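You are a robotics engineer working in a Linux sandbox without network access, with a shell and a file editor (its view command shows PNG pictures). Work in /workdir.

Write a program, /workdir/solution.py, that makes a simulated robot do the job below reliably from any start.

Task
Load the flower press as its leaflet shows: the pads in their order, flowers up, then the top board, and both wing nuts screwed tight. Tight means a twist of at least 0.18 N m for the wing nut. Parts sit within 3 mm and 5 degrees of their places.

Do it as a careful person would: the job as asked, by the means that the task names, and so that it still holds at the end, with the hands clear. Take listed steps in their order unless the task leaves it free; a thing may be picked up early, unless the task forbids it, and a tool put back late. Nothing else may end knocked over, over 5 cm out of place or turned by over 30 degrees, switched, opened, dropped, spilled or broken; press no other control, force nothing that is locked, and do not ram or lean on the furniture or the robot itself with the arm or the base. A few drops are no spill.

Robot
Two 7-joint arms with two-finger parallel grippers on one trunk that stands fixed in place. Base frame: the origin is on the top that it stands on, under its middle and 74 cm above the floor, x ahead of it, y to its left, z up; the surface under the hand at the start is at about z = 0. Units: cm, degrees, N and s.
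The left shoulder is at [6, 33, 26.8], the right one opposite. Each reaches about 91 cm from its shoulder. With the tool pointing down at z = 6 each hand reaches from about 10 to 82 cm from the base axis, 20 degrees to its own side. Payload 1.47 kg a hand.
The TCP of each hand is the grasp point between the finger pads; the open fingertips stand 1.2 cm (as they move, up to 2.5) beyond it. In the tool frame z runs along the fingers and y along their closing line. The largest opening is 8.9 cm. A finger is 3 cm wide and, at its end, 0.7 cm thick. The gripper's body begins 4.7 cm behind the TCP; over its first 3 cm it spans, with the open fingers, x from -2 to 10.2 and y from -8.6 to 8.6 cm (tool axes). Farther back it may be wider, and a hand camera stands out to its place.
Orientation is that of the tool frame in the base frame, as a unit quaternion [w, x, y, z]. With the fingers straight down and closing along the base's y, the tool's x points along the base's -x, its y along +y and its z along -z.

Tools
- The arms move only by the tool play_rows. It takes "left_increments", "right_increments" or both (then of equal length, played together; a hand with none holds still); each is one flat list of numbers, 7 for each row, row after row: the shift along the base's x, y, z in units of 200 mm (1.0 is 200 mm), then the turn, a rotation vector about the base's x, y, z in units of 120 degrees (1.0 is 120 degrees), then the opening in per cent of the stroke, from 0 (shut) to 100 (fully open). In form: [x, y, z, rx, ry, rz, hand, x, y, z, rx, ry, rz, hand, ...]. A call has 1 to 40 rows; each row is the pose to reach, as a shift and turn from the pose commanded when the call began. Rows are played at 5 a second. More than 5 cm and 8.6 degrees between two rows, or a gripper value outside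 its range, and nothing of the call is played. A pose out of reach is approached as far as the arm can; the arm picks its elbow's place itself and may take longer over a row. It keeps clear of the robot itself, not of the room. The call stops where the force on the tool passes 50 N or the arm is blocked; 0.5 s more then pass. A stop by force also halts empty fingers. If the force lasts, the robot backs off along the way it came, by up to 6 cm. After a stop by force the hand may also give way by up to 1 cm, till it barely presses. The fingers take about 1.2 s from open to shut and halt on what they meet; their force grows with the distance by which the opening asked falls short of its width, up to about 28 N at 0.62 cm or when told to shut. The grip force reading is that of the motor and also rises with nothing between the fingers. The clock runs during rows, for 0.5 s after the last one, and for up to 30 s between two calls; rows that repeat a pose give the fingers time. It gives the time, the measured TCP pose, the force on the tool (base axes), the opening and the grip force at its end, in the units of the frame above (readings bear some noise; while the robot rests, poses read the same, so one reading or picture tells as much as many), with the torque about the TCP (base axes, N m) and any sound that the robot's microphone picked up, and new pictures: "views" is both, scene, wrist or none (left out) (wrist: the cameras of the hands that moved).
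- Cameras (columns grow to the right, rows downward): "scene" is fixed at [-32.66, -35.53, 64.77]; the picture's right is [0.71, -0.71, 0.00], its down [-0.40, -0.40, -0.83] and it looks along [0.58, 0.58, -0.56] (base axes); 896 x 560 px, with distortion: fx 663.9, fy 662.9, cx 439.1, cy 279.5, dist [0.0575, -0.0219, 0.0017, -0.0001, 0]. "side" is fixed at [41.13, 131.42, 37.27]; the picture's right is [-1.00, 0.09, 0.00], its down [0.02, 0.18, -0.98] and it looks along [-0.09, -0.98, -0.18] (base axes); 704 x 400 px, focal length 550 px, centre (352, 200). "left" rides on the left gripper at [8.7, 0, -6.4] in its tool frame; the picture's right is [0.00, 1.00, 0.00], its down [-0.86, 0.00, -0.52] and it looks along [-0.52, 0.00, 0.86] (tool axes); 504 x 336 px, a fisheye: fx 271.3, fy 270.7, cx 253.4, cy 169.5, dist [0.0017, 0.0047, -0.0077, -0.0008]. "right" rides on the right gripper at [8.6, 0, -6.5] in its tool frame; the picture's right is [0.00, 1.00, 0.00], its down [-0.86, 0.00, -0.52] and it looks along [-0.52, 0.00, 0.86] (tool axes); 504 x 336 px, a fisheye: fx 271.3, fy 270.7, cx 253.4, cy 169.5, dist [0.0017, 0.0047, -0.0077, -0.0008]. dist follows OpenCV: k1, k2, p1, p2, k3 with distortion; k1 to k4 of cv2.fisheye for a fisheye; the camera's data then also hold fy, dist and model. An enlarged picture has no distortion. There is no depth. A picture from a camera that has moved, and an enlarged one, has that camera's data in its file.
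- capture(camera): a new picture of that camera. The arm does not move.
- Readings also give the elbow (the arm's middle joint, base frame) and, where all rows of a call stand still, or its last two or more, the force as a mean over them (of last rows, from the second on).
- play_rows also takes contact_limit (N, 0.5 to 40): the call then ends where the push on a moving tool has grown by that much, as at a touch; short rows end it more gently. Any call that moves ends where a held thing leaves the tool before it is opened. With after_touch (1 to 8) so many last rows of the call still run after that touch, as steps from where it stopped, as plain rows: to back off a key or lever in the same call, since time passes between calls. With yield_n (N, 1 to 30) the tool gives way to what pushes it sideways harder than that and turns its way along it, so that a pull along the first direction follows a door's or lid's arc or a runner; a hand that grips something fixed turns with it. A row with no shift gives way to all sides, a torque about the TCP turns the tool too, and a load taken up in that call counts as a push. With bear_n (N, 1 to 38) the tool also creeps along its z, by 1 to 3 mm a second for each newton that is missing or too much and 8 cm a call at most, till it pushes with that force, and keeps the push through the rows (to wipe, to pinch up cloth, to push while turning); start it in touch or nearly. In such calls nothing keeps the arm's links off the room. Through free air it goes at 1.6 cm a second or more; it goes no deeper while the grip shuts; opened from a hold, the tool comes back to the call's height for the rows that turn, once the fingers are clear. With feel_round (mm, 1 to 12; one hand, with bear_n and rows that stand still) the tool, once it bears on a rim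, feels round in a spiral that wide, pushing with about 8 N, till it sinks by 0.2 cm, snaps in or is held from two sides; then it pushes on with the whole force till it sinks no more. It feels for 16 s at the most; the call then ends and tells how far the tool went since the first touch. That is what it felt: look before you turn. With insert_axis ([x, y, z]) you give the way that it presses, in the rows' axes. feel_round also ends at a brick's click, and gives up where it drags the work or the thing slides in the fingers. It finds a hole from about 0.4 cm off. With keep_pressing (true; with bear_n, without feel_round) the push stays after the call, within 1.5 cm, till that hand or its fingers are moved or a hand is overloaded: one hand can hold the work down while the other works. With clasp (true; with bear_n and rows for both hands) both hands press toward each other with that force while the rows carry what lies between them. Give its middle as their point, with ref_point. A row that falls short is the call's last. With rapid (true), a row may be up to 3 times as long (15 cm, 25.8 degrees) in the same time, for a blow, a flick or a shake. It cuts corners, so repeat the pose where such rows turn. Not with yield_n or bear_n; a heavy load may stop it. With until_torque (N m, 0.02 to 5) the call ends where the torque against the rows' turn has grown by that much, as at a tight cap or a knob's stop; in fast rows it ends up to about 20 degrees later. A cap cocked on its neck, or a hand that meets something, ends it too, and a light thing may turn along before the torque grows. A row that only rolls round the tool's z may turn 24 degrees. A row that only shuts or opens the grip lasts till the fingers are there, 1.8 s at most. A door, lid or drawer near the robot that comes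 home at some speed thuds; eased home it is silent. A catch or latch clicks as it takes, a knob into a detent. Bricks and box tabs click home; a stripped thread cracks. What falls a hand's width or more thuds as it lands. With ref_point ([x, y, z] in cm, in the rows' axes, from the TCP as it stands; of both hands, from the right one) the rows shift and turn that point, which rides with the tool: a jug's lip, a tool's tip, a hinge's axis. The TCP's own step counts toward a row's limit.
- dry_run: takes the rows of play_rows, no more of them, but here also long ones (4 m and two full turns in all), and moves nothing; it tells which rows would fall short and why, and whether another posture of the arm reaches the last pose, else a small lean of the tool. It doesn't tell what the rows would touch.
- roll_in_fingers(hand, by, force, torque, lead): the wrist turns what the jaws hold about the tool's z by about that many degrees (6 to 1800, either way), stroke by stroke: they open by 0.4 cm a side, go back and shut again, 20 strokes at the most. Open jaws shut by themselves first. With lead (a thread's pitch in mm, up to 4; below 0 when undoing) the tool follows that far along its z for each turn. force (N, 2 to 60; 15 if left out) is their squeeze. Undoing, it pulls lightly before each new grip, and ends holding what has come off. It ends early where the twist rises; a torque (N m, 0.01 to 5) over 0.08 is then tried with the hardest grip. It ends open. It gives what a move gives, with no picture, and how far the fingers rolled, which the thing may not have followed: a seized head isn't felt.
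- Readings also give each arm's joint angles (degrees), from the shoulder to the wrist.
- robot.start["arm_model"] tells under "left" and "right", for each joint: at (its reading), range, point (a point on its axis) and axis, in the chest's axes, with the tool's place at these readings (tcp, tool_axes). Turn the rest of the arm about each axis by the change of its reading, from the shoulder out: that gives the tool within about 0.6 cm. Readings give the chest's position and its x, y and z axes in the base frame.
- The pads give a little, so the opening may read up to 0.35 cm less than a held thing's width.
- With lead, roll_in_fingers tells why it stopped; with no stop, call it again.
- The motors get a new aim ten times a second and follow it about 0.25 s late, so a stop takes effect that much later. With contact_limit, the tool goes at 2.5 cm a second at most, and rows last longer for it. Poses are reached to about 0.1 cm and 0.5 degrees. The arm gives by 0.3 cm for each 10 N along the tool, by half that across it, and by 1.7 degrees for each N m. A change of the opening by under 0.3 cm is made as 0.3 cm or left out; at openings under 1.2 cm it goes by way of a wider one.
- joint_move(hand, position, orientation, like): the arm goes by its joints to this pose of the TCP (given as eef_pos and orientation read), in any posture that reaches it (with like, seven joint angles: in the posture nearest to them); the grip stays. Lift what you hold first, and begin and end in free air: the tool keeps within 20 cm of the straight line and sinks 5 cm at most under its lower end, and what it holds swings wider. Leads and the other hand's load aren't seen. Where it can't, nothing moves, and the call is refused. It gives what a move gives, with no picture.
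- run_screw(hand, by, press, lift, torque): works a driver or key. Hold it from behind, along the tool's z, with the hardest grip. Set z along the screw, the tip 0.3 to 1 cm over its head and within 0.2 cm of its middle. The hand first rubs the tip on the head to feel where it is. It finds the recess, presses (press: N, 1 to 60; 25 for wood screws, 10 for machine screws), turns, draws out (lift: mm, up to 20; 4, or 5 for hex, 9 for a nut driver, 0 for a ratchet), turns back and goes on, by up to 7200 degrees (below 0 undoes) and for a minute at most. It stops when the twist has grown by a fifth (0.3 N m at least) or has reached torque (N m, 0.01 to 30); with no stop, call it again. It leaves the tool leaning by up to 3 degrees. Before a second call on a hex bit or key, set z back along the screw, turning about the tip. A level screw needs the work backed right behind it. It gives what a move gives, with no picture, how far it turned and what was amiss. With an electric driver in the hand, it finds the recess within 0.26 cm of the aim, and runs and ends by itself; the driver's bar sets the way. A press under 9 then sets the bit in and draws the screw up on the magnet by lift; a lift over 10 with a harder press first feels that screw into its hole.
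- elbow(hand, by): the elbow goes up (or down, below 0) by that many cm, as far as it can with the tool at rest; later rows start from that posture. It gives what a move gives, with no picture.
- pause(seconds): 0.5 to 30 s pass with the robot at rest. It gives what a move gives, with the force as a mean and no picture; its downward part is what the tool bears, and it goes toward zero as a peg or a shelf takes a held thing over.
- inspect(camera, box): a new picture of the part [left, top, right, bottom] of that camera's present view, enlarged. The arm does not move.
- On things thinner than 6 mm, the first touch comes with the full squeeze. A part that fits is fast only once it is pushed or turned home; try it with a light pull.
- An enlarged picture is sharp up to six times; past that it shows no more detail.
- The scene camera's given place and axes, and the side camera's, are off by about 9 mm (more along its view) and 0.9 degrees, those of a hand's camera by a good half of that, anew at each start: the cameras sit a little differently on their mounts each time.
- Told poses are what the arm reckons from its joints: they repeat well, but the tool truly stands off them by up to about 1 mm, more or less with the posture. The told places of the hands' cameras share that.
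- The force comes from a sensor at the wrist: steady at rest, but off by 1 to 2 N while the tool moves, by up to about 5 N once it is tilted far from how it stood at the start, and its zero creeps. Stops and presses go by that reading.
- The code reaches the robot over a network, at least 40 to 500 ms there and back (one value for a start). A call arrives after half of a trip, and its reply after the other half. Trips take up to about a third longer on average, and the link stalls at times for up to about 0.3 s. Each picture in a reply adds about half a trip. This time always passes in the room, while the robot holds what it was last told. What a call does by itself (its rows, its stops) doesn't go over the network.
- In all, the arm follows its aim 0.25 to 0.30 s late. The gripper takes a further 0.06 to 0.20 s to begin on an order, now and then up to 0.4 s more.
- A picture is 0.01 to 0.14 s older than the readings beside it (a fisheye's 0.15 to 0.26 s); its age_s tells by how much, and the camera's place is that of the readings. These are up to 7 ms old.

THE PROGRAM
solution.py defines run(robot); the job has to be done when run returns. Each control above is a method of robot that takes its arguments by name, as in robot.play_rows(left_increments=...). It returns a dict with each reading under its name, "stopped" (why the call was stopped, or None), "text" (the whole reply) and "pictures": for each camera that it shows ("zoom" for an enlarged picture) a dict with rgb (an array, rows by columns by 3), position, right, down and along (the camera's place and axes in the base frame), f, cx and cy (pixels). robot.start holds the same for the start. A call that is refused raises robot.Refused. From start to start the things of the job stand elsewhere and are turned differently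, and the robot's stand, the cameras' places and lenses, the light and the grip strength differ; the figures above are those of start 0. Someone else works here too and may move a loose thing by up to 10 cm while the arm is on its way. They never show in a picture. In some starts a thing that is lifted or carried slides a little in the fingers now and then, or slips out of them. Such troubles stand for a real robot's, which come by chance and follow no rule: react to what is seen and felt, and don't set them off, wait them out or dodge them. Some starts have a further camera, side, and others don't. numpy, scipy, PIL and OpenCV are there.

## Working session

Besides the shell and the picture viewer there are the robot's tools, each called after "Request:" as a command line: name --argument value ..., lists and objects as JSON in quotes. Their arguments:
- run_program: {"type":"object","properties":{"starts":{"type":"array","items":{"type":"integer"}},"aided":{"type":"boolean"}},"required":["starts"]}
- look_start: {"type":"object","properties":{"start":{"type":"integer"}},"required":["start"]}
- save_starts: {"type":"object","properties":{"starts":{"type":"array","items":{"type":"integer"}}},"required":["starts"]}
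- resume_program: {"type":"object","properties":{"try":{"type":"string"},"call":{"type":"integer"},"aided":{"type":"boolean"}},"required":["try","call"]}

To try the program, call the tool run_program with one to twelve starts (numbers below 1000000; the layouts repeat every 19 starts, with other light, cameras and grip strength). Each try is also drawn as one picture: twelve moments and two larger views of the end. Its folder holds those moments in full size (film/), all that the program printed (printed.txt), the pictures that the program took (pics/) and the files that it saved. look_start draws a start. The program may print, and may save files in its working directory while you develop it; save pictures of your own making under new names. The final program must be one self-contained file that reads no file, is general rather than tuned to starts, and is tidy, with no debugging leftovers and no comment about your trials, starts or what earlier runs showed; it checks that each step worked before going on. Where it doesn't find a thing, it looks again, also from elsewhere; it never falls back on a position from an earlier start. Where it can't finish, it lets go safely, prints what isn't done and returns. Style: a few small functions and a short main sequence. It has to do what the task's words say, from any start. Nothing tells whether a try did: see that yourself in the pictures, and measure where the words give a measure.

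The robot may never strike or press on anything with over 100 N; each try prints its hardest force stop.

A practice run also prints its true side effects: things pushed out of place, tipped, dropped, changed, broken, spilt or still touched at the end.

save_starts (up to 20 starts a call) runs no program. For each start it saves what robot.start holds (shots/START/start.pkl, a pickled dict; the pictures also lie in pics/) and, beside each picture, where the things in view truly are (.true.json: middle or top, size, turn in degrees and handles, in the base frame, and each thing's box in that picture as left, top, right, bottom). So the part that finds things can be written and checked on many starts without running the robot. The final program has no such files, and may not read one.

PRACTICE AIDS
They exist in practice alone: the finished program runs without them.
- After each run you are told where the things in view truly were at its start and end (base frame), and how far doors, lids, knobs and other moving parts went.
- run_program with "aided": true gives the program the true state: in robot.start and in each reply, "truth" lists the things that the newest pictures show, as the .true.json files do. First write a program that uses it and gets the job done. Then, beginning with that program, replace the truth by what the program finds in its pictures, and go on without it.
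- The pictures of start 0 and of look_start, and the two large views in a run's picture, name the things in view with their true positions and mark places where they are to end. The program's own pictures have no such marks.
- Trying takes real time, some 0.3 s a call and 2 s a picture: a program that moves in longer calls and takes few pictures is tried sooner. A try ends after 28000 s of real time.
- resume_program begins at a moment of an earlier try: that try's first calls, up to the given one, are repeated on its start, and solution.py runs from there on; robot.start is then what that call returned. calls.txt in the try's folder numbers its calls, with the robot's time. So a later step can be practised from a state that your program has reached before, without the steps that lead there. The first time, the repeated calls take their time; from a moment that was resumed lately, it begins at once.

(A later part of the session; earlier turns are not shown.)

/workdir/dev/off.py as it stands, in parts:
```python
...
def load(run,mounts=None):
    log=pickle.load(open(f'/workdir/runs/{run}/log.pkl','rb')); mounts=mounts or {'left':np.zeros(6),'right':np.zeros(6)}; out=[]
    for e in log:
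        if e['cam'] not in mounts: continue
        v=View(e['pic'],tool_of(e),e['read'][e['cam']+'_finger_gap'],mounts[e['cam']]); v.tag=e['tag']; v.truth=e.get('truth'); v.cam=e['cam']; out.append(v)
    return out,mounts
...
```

```bash
cd /workdir && cat dev/off.py dev/t5.py dev/t9.py dev/t10.py dev/t11.py; ls runs; cat shots/0/pics/*scene*.true.json | head -80
```

```text
import pickle,sys,time,glob,os
exec(open('/workdir/dev/p1_geo.py').read()+open('/workdir/dev/p2_see.py').read())
np.set_printoptions(precision=2,suppress=True,linewidth=200)
def tool_of(e):
    r=e['read']; h=e['cam']; q=r[h+'_orientation']
    return pose(r[h+'_eef_pos'],Rotation.from_quat(q[1:]+q[:1]).as_matrix())
def load(run,mounts=None):
    log=pickle.load(open(f'/workdir/runs/{run}/log.pkl','rb')); mounts=mounts or {'left':np.zeros(6),'right':np.zeros(6)}; out=[]
    for e in log:
        if e['cam'] not in mounts: continue
        v=View(e['pic'],tool_of(e),e['read'][e['cam']+'_finger_gap'],mounts[e['cam']]); v.tag=e['tag']; v.truth=e.get('truth'); v.cam=e['cam']; out.append(v)
    return out,mounts
def draw(v,parts,k=2):
    im=cv2.resize(np.uint8(v.lens['rgb'])[...,::-1],None,fx=k,fy=k,interpolation=cv2.INTER_CUBIC)
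    for p in parts:
        P,_=p.shape.outline(p.pose,v.eye); W=carry(p.pose,P); W=W[v.shows(W,[o for o in parts if o is not p])]
        for u in v.project(W): cv2.circle(im,(int(round(((u[0]+.5)*k-.5)*8)),int(round(((u[1]+.5)*k-.5)*8))),8,(255,0,255),-1,cv2.LINE_AA,3)
    return im
def mont(ims,cols,path='/workdir/v/m.png'):
    h=max(i.shape[0] for i in ims); w=max(i.shape[1] for i in ims); rows=-(-len(ims)//cols); M=np.zeros((rows*h,cols*w,3),np.uint8)
    for k,i in enumerate(ims): M[k//cols*h:k//cols*h+i.shape[0],k%cols*w:k%cols*w+i.shape[1]]=i
    cv2.imwrite(path,M)
exec(open('/workdir/dev/off.py').read()); exec(open('/workdir/dev/p3_find.py').read())
def err(p,truth):
    tr=[t for t in truth if t['name']==p.name]
    if not tr: return 'none'
    tr=tr[0]; h=4 if p.name==BASE else KINDS[p.name].thickness/2
    return '%s %s y%.1f t%.0f/%.0f m%.2f'%(p.name[:4],carry(p.pose,[0,0,h])-tr['centre'],wrap(2*(heading(p.pose[:,0])-tr['yaw']))/2 if p.name in(BASE,'plain pad') else wrap(heading(p.pose[:,0])-tr['yaw']),tilt(p.pose),tr['tilt'],getattr(p,'merit',0))
if __name__=='__main__':
  ims=[]
  for run in sys.argv[1:]:
    V,m=load(run); L=[v for v in V if v.tag=='L']; t=time.time()
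    sh,parts=calibrate(L,m['left']); truth=sum([v.truth for v in L],[]); t1=time.time()
    parts=find_slabs(L); t2=time.time(); mat=find_mat(L); spots,votes=find_nut_spots(L,list(parts.values()))
    print(run,'%.1fs %.1fs %.1fs'%(t1-t,t2-t1,time.time()-t2),m['left'],'%.2f'%sh,'mat',mat.sum()*CELL**2,FLOOR[mat].mean(0)[:2]-[t for t in truth if t['name']=='craft board'][0]['centre'][:2])
    print('    ',' | '.join(err(p,truth) for p in parts.values()),'MISSING' if len(parts)<6 else '')
    nuts=[np.array(t['centre']) for t in truth if t['name']=='wing nut']
    print('     nuts',['%.2f d%.1f'%(a,min(norm((p-n)[:2]) for n in nuts)) for a,p in spots])
    pickle.dump((m['left'],{k:p.pose for k,p in parts.items()}),open('/workdir/v/cal_%s.pkl'%run,'wb'))
    o=np.uint8(np.nan_to_num(overhead(L)))[...,::-1].copy(); o[cv2.morphologyEx(np.uint8(mat),cv2.MORPH_GRADIENT,np.ones((2,2)))>0]=(255,0,255); o[votes>.12]=(0,0,255); ims.append(o[::-1,::-1])
  mont(ims,4)
exec(open('/workdir/dev/off.py').read()); exec(open('/workdir/dev/p3_find.py').read())
ims=[]; rect=[]
for run in ('007_start7','007_start14','007_start11'):
    V,m=load(run); f='/workdir/v/calR_%s.pkl'%run
    if not os.path.exists(f):
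        print(calibrate([v for v in V if v.tag=='R'],m['right'])[0]); pickle.dump(m['right'],open(f,'wb'))
    m['right'][:]=pickle.load(open(f,'rb')); N=[v for v in V if v.tag=='nut']
    for k in(0,1):
        W=N[2*k:2*k+2]; tr=[t for t in W[0].truth if t['name']=='wing nut'][k]; t=time.time()
        sh,p=find_nut(W,np.r_[tr['centre'][:2],1.5]+[.5,-.4,0])
        print(run,'%.1fs'%(time.time()-t),'%.2f'%sh,carry(p.pose,[0,0,1.1]),heading(p.pose[:,0]).round(),tilt(p.pose).round(),tr['centre'],tr['yaw'],tr['tilt'])
        ims+=[draw(v,[p],1) for v in W]
        for v in W:
            e=carry(inv(p.pose),v.eye)
            if abs(e[1])/norm(e)>.45:
                G=grid(np.arange(2.6,-.4,-.01),np.arange(-2.5,2.5,.01),[.18*np.sign(e[1])])[:,:,0][...,[1,2,0]]
                im=np.uint8(v.colours(carry(p.pose,G)))[...,::-1].copy()
                for x in np.arange(-2,2.1,.5):
                    for z in np.arange(0,2.6,.5): cv2.circle(im,(int((x+2.5)*100),int((2.6-z)*100)),1,(255,255,255),-1)
                rect.append(im)
mont(ims,4); mont(rect,3,'/workdir/v/m2.png')
exec(open('/workdir/dev/off.py').read()); exec(open('/workdir/dev/p3_find.py').read())
def mk(q):
    r,h,bore,th,*w=q
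    s=Shape(0.2).prism(circle(r),0,h).marking(circle(bore),h).marking(circle(bore),0,-1)
    for side in(0,180): s.prism(np.reshape(w,(-1,2)),-th,th,turn(z=side)@turn(x=90))
    return s
q=np.array([.9,1.1,.47,.18, .7,.33,1.4,.68,1.93,1.52,1.78,2.12,1.55,2.22,1.17,2.17,.7,1.1]); NUT=mk(q); D=[]
for run in ('007_start7','007_start14','007_start11'):
    V,m=load(run); m['right'][:]=pickle.load(open('/workdir/v/calR_%s.pkl'%run,'rb')); N=[v for v in V if v.tag=='nut']
    for k in(0,1):
        W=N[2*k:2*k+2]; tr=[t for t in W[0].truth if t['name']=='wing nut'][k]
        sh,p=find_nut(W,np.r_[tr['centre'][:2],1.5]); print('%.2f'%sh,carry(p.pose,[0,0,1.1]),tr['centre']); D+=[(v,Part('n',NUT,p.pose)) for v in W]
def cost(q,refit=False):
    s=mk(q); e=[]
    for v,p in D:
        p.shape=s
        if refit: fit([p],[v],.12)
        m=match(v,p,.07); e.append(np.mean(m.weights/(1+(misses(m)/2)**2)))
    return np.mean(e)
for step in(.05,.04,.03,.02,.02):
    c=cost(q,True)
    for i in range(len(q)):
        for s in(1,-1):
            r=q.copy(); r[i]+=s*step*(.5 if i<4 else 1); d=cost(r)
            if d>c+.001: q,c=r,d; break
    print('%.3f'%c,q)
cost(q,True); mont([draw(v,[p],1) for v,p in D],4)
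exec(open('/workdir/dev/off.py').read()); exec(open('/workdir/dev/p3_find.py').read())
BOLT=Shape(.15).prism(circle(.4),-1.6,-.25,rims=False).marking(circle(.3),0)
ims=[]
for run in ['009_start13','009_start0']+['008_start%d'%k for k in(0,13,9,6,16,12)]:
    V,m=load(run); m['left'][:]=pickle.load(open('/workdir/v/cal_%s.pkl'%run,'rb'))[0]
    for v in V:
        if v.tag=='nutover' and v.lens['f']>400:
            b=[t for t in v.truth if t['name']=='press base']
            if not b: continue
            b=b[0]; B=pose(b['centre'])@turn(z=b['yaw']); tips=carry(B,[[-7.4,0,4],[7.4,0,4]]); tip=tips[norm(tips-v.tool[:3,3],axis=1).argmin()]
            nut=Part('n',NUT,v.tool@shift(z=2.68)@turn(x=180),np.array([.3,.3,.3,1,5,5])); s1=fit([nut],[v],.3); s1=fit([nut],[v],.1)
            bolt=Part('b',BOLT,pose(tip),np.array([1,1,.003,.02,.02,.02])); s2=fit([bolt],[v],.3,[nut]); s2=fit([bolt],[v],.1,[nut])
            print(run,'%.2f %.2f'%(s1,s2),'in hand',twist(inv(v.tool@shift(z=2.68)@turn(x=180))@nut.pose),'bolt-truth',bolt.pose[:2,3]-tip[:2],'bolt-nut (tool xy)',((bolt.pose[:3,3]-nut.pose[:3,3])@v.tool[:3,:3])[:2],'world',(bolt.pose[:2,3]-nut.pose[:2,3]),v.tool[:3,3])
            ims.append(draw(v,[nut,bolt],1))
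mont(ims[:8],4)
002_start0
003_start0
004_start0
005_start0
006_start0
007_start11
007_start14
007_start15
007_start7
008_start0
008_start12
008_start13
008_start16
008_start18
008_start4
008_start6
008_start9
009_start0
009_start1
009_start13
009_start15
009_start2
009_start5
{"time_s": 0.0, "things": [{"name": "press base", "centre": [18.3, 18.9, 4.8], "size": [18.0, 5.6, 8.0], "yaw": -90.0, "tilt": 0, "foot_top_z": [0.8, 8.8], "box": [376, 286, 475, 393]}, {"name": "buttercup pad", "centre": [33.7, 8.4, 1.3], "size": [18.0, 5.6, 0.9], "yaw": 0.0, "tilt": 0, "foot_top_z": [0.8, 1.7], "box": [486, 300, 592, 377]}, {"name": "cornflower pad", "centre": [33.7, 35.4, 1.3], "size": [18.0, 5.6, 0.9], "yaw": 0.0, "tilt": 0, "foot_top_z": [0.8, 1.7], "box": [363, 237, 462, 296]}, {"name": "dog rose pad", "centre": [33.7, 17.4, 1.3], "size": [18.0, 5.6, 0.9], "yaw": 0.0, "tilt": 0, "foot_top_z": [0.8, 1.7], "box": [440, 277, 544, 347]}, {"name": "plain pad", "centre": [33.7, 26.4, 1.3], "size": [18.0, 5.6, 0.9], "yaw": 0.0, "tilt": 0, "foot_top_z": [0.8, 1.7], "box": [399, 256, 501, 320]}, {"name": "top board", "centre": [38.3, -7.7, 1.2], "size": [18.0, 5.6, 1.2], "yaw": -84.0, "tilt": 4, "foot_top_z": [0.0, 2.4], "box": [586, 331, 651, 388]}, {"name": "wing nut", "centre": [14.6, -11.6, 1.1], "size": [3.9, 1.8, 2.2], "yaw": -155.0, "tilt": 0, "foot_top_z": [0.0, 2.2], "box": [570, 476, 587, 508]}, {"name": "wing nut", "centre": [22.1, -3.1, 1.9], "size": [3.9, 1.8, 2.2], "yaw": 19.0, "tilt": 0, "foot_top_z": [0.8, 3.0], "box": [550, 399, 565, 426]}, {"name": "leaflet", "centre": [55.4, 17.9, 13.3], "size": [42.0, 19.3, 26.5], "yaw": -90.0, "tilt": 0, "foot_top_z": [0.0, 26.5], "box": [448, 75, 746, 340]}, {"name": "craft board", "centre": [28.8, 17.8, 0.4], "size": [45.0, 29.5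, 0.8], "yaw": -90.0, "tilt": 0, "foot_top_z": [0.0, 0.8], "box": [312, 236, 653, 468]}, {"name": "welcome sign", "centre": [61.7, -21.4, 2.5], "size": [30.0, 3.6, 5.0], "yaw": -90.0, "tilt": 0, "foot_top_z": [0.0, 5.0]}]}
```

View /workdir/v/lay.png

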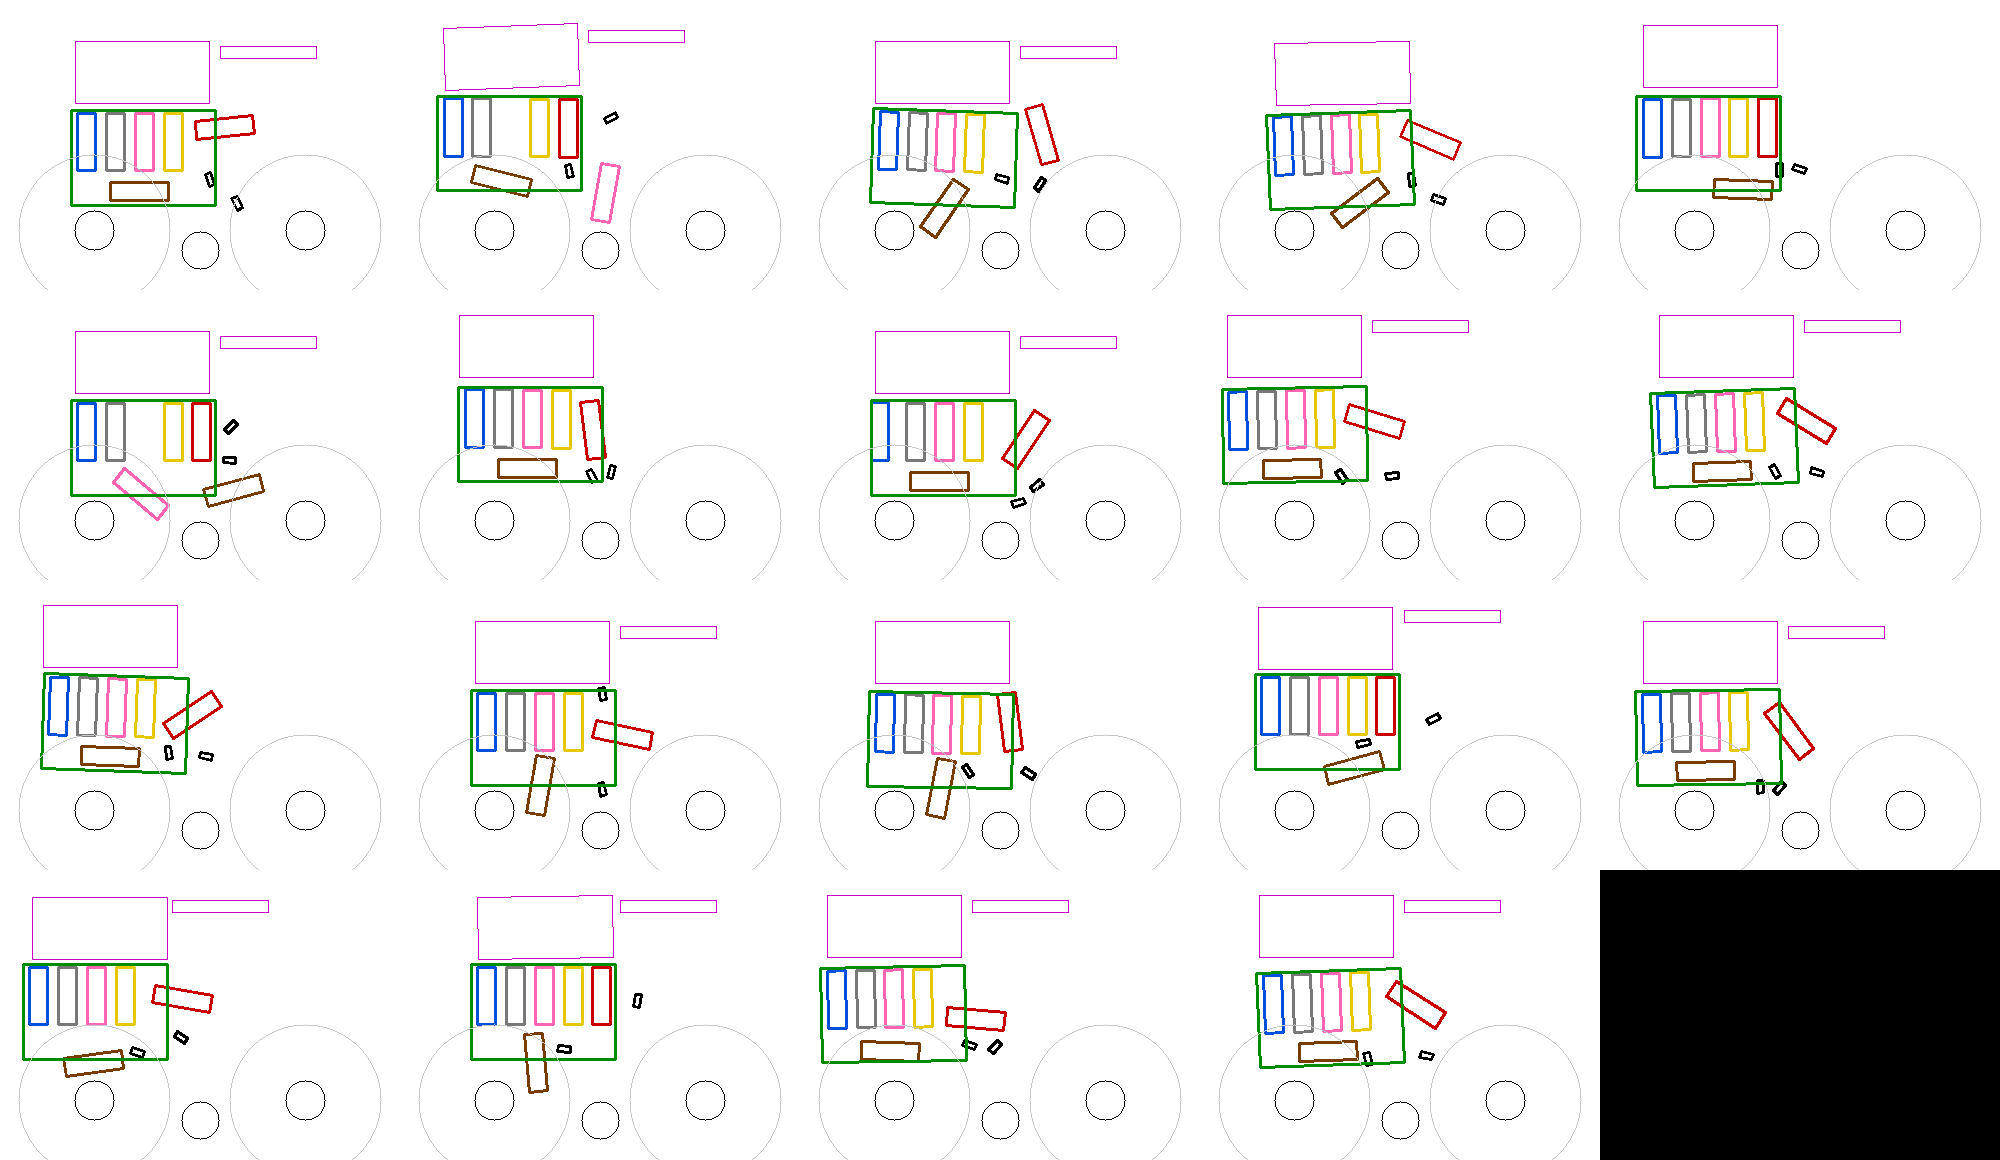

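View /workdir/start0/pics/000_scene.png

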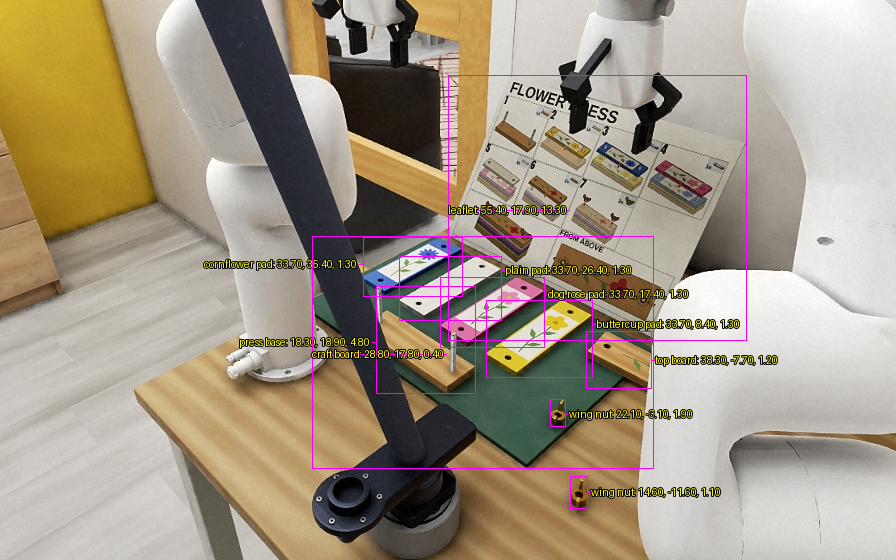

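```bash
cd /workdir && for s in 0 1 2 5 13 15; do echo "== $s"; grep -A3 -E "^press(grip|put)" runs/009_start$s/printed.txt | cut -c1-420; tail -n 3 runs/009_start$s/printed.txt | cut -c1-300; done; python3 -c "
import pickle,numpy as np
s=pickle.load(open('shots/0/start.pkl','rb'))
print(np.array(s['arm_model']['left']['range']).tolist()); print(s['arm_model']['left']); print(s['arm_model']['right']); print([k for k in s])"
```

```text
== 0
pressgrip t 176.4 p [ 25.84 -21.56   2.84] yaw -3.0 z [ 0.173 -0.012 -0.985] F [0.1, -0.1, 0.6] M [0.01, 0.02, 0.0] gap 5.81 27.9 J [73.7, 34.4, -1.4, 105.3, -14.1, 37.5, 80.5] 
{'name': 'press base', 'centre': [26.2, -21.5, 7.9], 'size': [18.0, 5.6, 8.0], 'yaw': -3.0, 'tilt': 0, 'foot_top_z': [3.9, 11.9]}
   travel  dt 2.7 dq 50 err [ 0.085 -0.04  -0.007] [-0.2 -0.1 -0. ] qerr [ 4.  0. -4. -0. -1. -0.  1.] sag 0.0 
pressput t 182.7 p [31.66  6.94  3.67] yaw -0.0 z [ 0.175 -0.002 -0.985] F [-0.8, 0.6, -2.2] M [0.01, -0.04, 0.0] gap 5.77 27.4 J [49.3, 1.5, -3.7, 155.5, -24.3, 17.2, 68.5] STOP
     ["stopped in row 9 (left hand): the force on the tool changed by as much as was asked; the commanded pose now lies on the row's line, as far along as the tool got"]
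{'name': 'press base', 'centre': [32.0, 6.9, 4.8], 'size': [18.0, 5.6, 8.0], 'yaw': 0.0, 'tilt': 0, 'foot_top_z': [0.8, 8.8]} {'name': 'top board', 'centre': [32.0, 6.9, 6.6], 'size': [18.0, 5.6, 1.2], 'yaw': 0.0, 'tilt': 0, 'foot_top_z': [6.0, 7.2]}
   travel  dt 4.7 dq 133 err [ 0.05 -0.04  0.02] [0.1 0.1 0.2] qerr [ -8. -10.   8.  -2.  -1.  13.   1.] sag 8.0 
   back 543.6 [38.09, 11.33, 9.77] yaw -33.8 F [0.6, 0.2, 0.0] Mz -0.1 gap 1.81 RF [-0.1, 1.2, 0.2]  ([([27.8, 0.7, 8.3], 129.0), ([38.1, 11.3, 8.2], -10.0)], 46.0) []
   travel  dt 1.5 dq 31 err [-0.031 -0.063  0.01 ] [ 0.1 -0.1  0.1] qerr [ 0. -0. -0.  0. -0. -0.  0.] sag 0.0 
   travel  dt 3.4 dq 126 err [ 0.02 -0.01  0.06] [ 0.   0.1 -0.1] qerr [ 1.  0. -0. -0. -0.  0.  1.] sag 0.0 
== 1
    travel(x,L,bolt+[0,0,14],R) if q[4]<100 else trav(x,L,bolt+[0,0,14],R,q)
                                   ~^^^
TypeError: 'NoneType' object is not subscriptable
== 2
pressgrip t 204.7 p [ 27.73 -25.02   2.88] yaw 0.1 z [ 0.171  0.004 -0.985] F [0.3, 0.3, 0.1] M [-0.06, 0.02, -0.05] gap 5.84 27.1 J [72.1, 41.2, -0.1, 93.1, -13.7, 43.6, 81.9] 
{'name': 'press base', 'centre': [28.1, -25.0, 8.0], 'size': [18.0, 5.6, 8.0], 'yaw': 0.0, 'tilt': 0, 'foot_top_z': [4.0, 12.0]}
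   travel  dt 2.4 dq 67 err [ 0.095 -0.26   0.303] [-0.5 -0.2  0.1] qerr [-1. -0.  1. -0.  1.  0. -0.] sag 0.0 
pressput t 209.8 p [31.6   9.94  7.13] yaw 0.1 z [ 0.175 -0.006 -0.984] F [-0.5, -1.2, -1.0] M [-0.03, 0.04, -0.06] gap 5.88 27.5 J [42.7, -9.8, 0.7, 160.0, -17.0, 23.1, 58.7] STOP
     ["stopped in row 2 (left hand): the force on the tool changed by as much as was asked; the commanded pose now lies on the row's line, as far along as the tool got"]
{'name': 'press base', 'centre': [32.5, 9.2, 4.8], 'size': [18.0, 5.6, 8.0], 'yaw': -1.0, 'tilt': 0, 'foot_top_z': [0.8, 8.8]} {'name': 'top board', 'centre': [32.0, 9.2, 9.4], 'size': [18.0, 5.6, 1.2], 'yaw': 0.0, 'tilt': 0, 'foot_top_z': [8.8, 10.0]}
   travel  dt 2.5 dq 49 err [-0.04 -0.04 -0.01] [ 0.1  0.1 -0. ] qerr [ -2. -10.   2.  -2.  -0.  12.   0.] sag 8.0 
     ['the left tool went since the first touch: [-0.02, 0.32, -0.12]']
first 253.2 [25.1, 9.7, 12.56] yaw -90.2 F [-0.3, -0.2, 3.3] Mz -0.01 gap 1.79 RF [0.5, 0.3, 0.1]  ([([25.1, 9.7, 11.1], -91.0)], -1.0) []
not on
== 5
Refused: it found no way there; nothing moved
== 13
pressgrip t 158.0 p [ 22.75 -19.78   2.92] yaw -1.8 z [ 0.173 -0.007 -0.985] F [0.1, 0.0, 0.6] M [-0.01, 0.04, -0.05] gap 5.72 27.7 J [77.0, 30.7, -2.2, 111.4, -14.5, 35.9, 84.8] 
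{'name': 'press base', 'centre': [23.1, -19.8, 8.0], 'size': [18.0, 5.6, 8.0], 'yaw': -2.0, 'tilt': 0, 'foot_top_z': [4.0, 12.0]}
   travel  dt 2.8 dq 63 err [ 0.035 -0.05   0.023] [ 0.   0.1 -0.1] qerr [-0.  0.  0. -0.  0.  0. -0.] sag -0.0 
pressput t 164.1 p [31.65 21.95  3.72] yaw -0.1 z [ 0.171 -0.    -0.985] F [-0.4, 0.1, -2.7] M [-0.09, 0.03, 0.01] gap 5.72 27.5 J [19.3, -14.7, 3.5, 174.5, -14.9, 11.4, 37.0] STOP
     ["stopped in row 9 (left hand): the force on the tool changed by as much as was asked; the commanded pose now lies on the row's line, as far along as the tool got"]
{'name': 'press base', 'centre': [32.0, 22.0, 4.8], 'size': [18.0, 5.6, 8.0], 'yaw': 0.0, 'tilt': 0, 'foot_top_z': [0.8, 8.8]} {'name': 'top board', 'centre': [32.1, 22.0, 6.6], 'size': [18.0, 5.6, 1.2], 'yaw': 0.0, 'tilt': 0, 'foot_top_z': [6.0, 7.2]}
   travel  dt 2.1 dq 63 err [0.   0.   0.03] [-0.   0.2  0. ] qerr [  0. -16.  -0.  -4.   0.  20.   0.] sag 8.0 
   back 467.4 [39.24, 21.34, 9.84] yaw -106.1 F [-0.2, 0.5, 0.5] Mz -0.11 gap 1.77 RF [-0.5, 0.9, 0.1]  ([([24.5, 22.6, 8.3], 44.0), ([39.2, 21.3, 8.2], -84.0)], -5.0) []
   travel  dt 1.6 dq 30 err [ 0.079 -0.011  0.05 ] [-0.1  0.1  0.2] qerr [-5. -0.  5. -0.  1. -0. -1.] sag 0.0 
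   travel  dt 2.7 dq 97 err [-0.05 -0.02 -0.03] [-0.1 -0.1  0.2] qerr [ 0. -0.  0.  0. -0. -0. -0.] sag 0.0 
== 15
Refused: it found no way there; nothing moved
[[-175.0, 175.0], [-116.0, 118.0], [-175.0, 175.0], [-3.0, 181.0], [-175.0, 175.0], [-95.0, 178.0], [-175.0, 175.0]]
{'at': [-44.37, -24.81, 15.99, 122.57, 6.71, 81.45, 149.18], 'range': [[-175.0, 175.0], [-116.0, 118.0], [-175.0, 175.0], [-3.0, 181.0], [-175.0, 175.0], [-95.0, 178.0], [-175.0, 175.0]], 'point': [[6.0, 33.0, 0.0], [6.0, 33.0, 0.0], [-2.79, 24.4, 26.6], [1.5, 26.57, 28.72], [32.04, 43.72, 31.23], [32.04, 43.72, 31.23], [38.57, 47.61, 21.53]], 'axis': [[0.0, 0.0, -1.0], [-0.6993, 0.7148, 0.0], [0.2999, 0.2934, -0.9077], [-0.4935, 0.862, 0.1156], [-0.8495, -0.5062, 0.1487], [-0.5119, 0.859, 0.0001], [0.0001, 0.0, 1.0]], 'slides': [False, False, False, False, False, False, False], 'tcp': [38.57, 47.61, 6.55], 'tool_axes': [[-1.0, 0.0005, 0.0001], [0.0005, 1.0, 0.0], [-0.0001, 0.0, -1.0]]}
{'at': [42.14, 20.14, 6.12, 80.69, -2.16, 79.31, -131.69], 'range': [[-175.0, 175.0], [-116.0, 118.0], [-175.0, 175.0], [-3.0, 181.0], [-175.0, 175.0], [-95.0, 178.0], [-175.0, 175.0]], 'point': [[6.0, -33.0, 0.0], [6.0, -33.0, 0.0], [13.48, -26.23, 27.51], [16.74, -22.53, 25.72], [40.3, 3.47, 26.96], [40.3, 3.47, 26.96], [45.36, 9.14, 17.26]], 'axis': [[0.0, 0.0, 1.0], [-0.6709, 0.7415, 0.0], [0.2553, 0.231, 0.9389], [-0.7413, 0.6701, 0.0367], [0.6538, 0.7335, -0.1858], [-0.7465, 0.6654, -0.0003], [0.0, -0.0004, -1.0]], 'slides': [False, False, False, False, False, False, False], 'tcp': [45.36, 9.14, 2.28], 'tool_axes': [[-1.0, 0.0003, 0.0], [0.0003, 1.0, -0.0004], [0.0, -0.0004, -1.0]]}
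['stopped', 'text', 'clock', 'left_eef_pos', 'left_orientation', 'left_wrist_force', 'left_moment', 'left_finger_gap', 'left_finger_force', 'left_joint angles', 'left_elbow', 'right_eef_pos', 'right_orientation', 'right_wrist_force', 'right_moment', 'right_finger_gap', 'right_finger_force', 'right_joint angles', 'right_elbow', 'chest position', 'chest axes', 'pictures', 'arm_model']
```

```bash
cd /workdir && python3 dev/t5.py 009_start0 009_start1 009_start13 009_start15 009_start2 009_start5 007_start7 007_start14 | cut -c1-330; grep -n "park\|travel(x,Rt\|for p,yaw" dev/e4.py | head
```

```text
009_start0 3.7s 3.1s 1.3s [-0.36 -0.02 -0.75  0.43 -0.27  0.07] 0.81 mat 1293.4000000000003 [-0.  0.]
     plai [ 0.11  0.05 -0.03] y0.0 t0/0 m0.86 | top  [ 0.12  0.13 -0.02] y0.2 t4/4 m0.83 | dog  [ 0.12  0.07 -0.05] y0.0 t0/0 m0.79 | corn [ 0.12  0.04 -0.03] y0.1 t0/0 m0.78 | pres [ 0.1   0.06 -0.03] y0.0 t0/0 m0.77 | butt [ 0.12  0.06 -0.07] y-0.1 t0/0 m0.67 
     nuts ['0.40 d28.8', '0.40 d18.8', '0.39 d0.7', '0.38 d0.1', '0.35 d28.3', '0.25 d45.4', '0.22 d39.9', '0.18 d65.5']
009_start1 3.1s 2.8s 1.4s [-0.36 -0.09  1.    0.19  0.66 -0.24] 0.80 mat 1306.8000000000002 [-0.04 -0.13]
     top  [-0.02 -0.14 -0.02] y-0.5 t0/0 m0.82 | plai [-0.02 -0.2  -0.02] y-0.4 t1/0 m0.76 | corn [-0.03 -0.15 -0.08] y-0.6 t0/0 m0.74 | butt [-0.06 -0.15 -0.04] y-0.4 t0/0 m0.70 | pres [-0.02 -0.11 -0.03] y0.2 t0/0 m0.61 | dog  [-0.02 -0.2   0.33] y-0.0 t11/0 m0.53 
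     nuts ['0.60 d0.4', '0.35 d0.2', '0.32 d33.8']
009_start13 3.2s 3.3s 1.6s [-0.04  0.22  0.64  0.5  -0.2  -0.06] 0.76 mat 1293.4000000000003 [-0.2  0. ]
     pres [-0.09  0.01  0.03] y0.1 t0/0 m0.77 | top  [-0.12  0.01 -0.02] y0.1 t0/0 m0.75 | dog  [-0.12  0.02 -0.04] y-0.1 t1/0 m0.72 | plai [-0.16 -0.05  0.06] y0.0 t2/0 m0.71 | corn [-0.13 -0.04 -0.04] y0.0 t1/0 m0.69 | butt [-0.13  0.   -0.04] y-0.1 t0/0 m0.64 
     nuts ['0.57 d0.4', '0.36 d0.2', '0.24 d20.9', '0.15 d56.1', '0.13 d5.8', '0.13 d6.0', '0.13 d6.2', '0.13 d6.4', '0.13 d6.5', '0.13 d6.7', '0.13 d6.9', '0.13 d7.1', '0.13 d7.3', '0.13 d7.5', '0.13 d7.7', '0.13 d7.9', '0.13 d8.1', '0.13 d8.3', '0.13 d8.5', '0.13 d8.7', '0.13 d8.9', '0.13 d9.1']
009_start15 3.4s 2.7s 1.4s [-0.3   0.01  0.18  0.12 -0.3  -0.31] 0.73 mat 1308.1600000000003 [-0.1 -0.1]
     plai [-0.06 -0.03 -0.05] y0.0 t2/0 m0.86 | top  [-0.03 -0.11  0.03] y-0.3 t3/3 m0.79 | corn [-0.05  0.04 -0.07] y-0.3 t1/0 m0.76 | butt [-0.06 -0.06 -0.05] y-0.1 t1/0 m0.68 | pres [-0.12 -0.05 -0.  ] y-0.3 t12/11 m0.63 | dog  [-0.05 -0.06 -0.11] y-0.1 t1/0 m0.60 
     nuts ['0.65 d47.7', '0.45 d0.1', '0.27 d0.1', '0.21 d5.0', '0.16 d27.0', '0.16 d27.4', '0.12 d10.3']
009_start2 3.4s 3.2s 1.4s [ 0.31  0.64 -0.24 -0.07 -0.47  0.28] 0.80 mat 1324.8400000000001 [-0.03  0.04]
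     top  [-0.05  0.06  0.01] y0.4 t0/0 m0.90 | plai [-0.01  0.12 -0.06] y0.3 t0/0 m0.82 | dog  [-0.08  0.09 -0.05] y0.4 t0/0 m0.75 | corn [-0.07  0.09 -0.02] y0.3 t0/0 m0.72 | butt [-0.04  0.1  -0.06] y0.3 t0/0 m0.68 | pres [-0.08  0.08 -0.02] y0.7 t4/4 m0.62 
     nuts ['0.71 d18.5', '0.40 d0.5', '0.35 d27.8', '0.23 d0.1', '0.20 d27.6', '0.20 d43.7', '0.15 d38.2']
009_start5 3.1s 2.6s 1.4s [-0.13  0.17  0.65  0.64 -0.04  0.31] 0.77 mat 1317.1200000000003 [ 0.  -0.1]
     top  [ 0.08 -0.1   0.02] y0.1 t0/0 m0.84 | plai [ 0.08 -0.1  -0.06] y-0.1 t1/0 m0.82 | corn [ 0.09 -0.11 -0.07] y-0.0 t0/0 m0.71 | dog  [ 0.07 -0.08 -0.01] y-0.5 t1/0 m0.64 | butt [ 0.09 -0.11 -0.03] y0.0 t0/0 m0.63 | pres [-0.4   0.1  -0.44] y-0.5 t1/3 m0.30 
     nuts ['0.55 d0.2', '0.43 d20.9', '0.38 d0.2', '0.31 d19.0', '0.23 d44.0', '0.19 d36.9']
007_start7 3.0s 2.6s 1.1s [-0.2   0.5   0.41  0.01 -0.02 -0.34] 0.81 mat 1299.2000000000003 [-0.  -0.1]
     corn [-0.07 -0.   -0.07] y0.1 t0/0 m0.82 | plai [-0.06 -0.02 -0.05] y0.0 t0/0 m0.82 | top  [ 0.01  0.02 -0.07] y0.1 t4/4 m0.81 | butt [-0.05  0.03  0.  ] y-0.2 t0/0 m0.76 | dog  [-0.06  0.01 -0.05] y-0.0 t1/0 m0.70 | pres [-0.06 -0.04 -0.08] y-0.3 t0/0 m0.70 
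     nuts ['0.73 d1.2', '0.73 d1.5', '0.70 d34.5', '0.60 d20.1', '0.58 d17.9', '0.55 d39.2', '0.45 d37.1', '0.29 d48.6', '0.20 d33.8', '0.19 d33.0', '0.18 d53.4', '0.18 d52.2', '0.15 d47.6', '0.15 d50.8', '0.15 d52.1', '0.14 d32.6', '0.12 d24.2']
007_start14 3.1s 2.8s 1.1s [ 0.52 -0.43 -0.09  0.51 -0.21  0.25] 0.80 mat 1311.6400000000003 [-0.09  0.01]
     top  [-0.09  0.1  -0.01] y0.1 t4/4 m0.91 | plai [-0.08  0.06 -0.05] y0.3 t0/0 m0.87 | corn [-0.09  0.02 -0.08] y0.4 t2/0 m0.78 | butt [-0.06  0.09 -0.05] y0.3 t1/0 m0.72 | dog  [-0.07  0.08 -0.06] y0.3 t0/0 m0.71 | pres [-0.15  0.09 -0.1 ] y0.5 t0/0 m0.64 
     nuts ['0.57 d0.9', '0.54 d35.7', '0.48 d44.1', '0.44 d0.5', '0.28 d37.0', '0.14 d30.1', '0.14 d19.0', '0.13 d37.2', '0.13 d26.9']
7:        for p,yaw,t in [([33,38,24],90,0),([34,38,26],0,12),([38,16,22],0,-14),([32,16,22],-90,12)]:
10:        for p,yaw,t in [([30,4,24],140,0),([34,8,22],90,-14),([34,-5,26],0,12),([30,0,22],-50,12)]:
```

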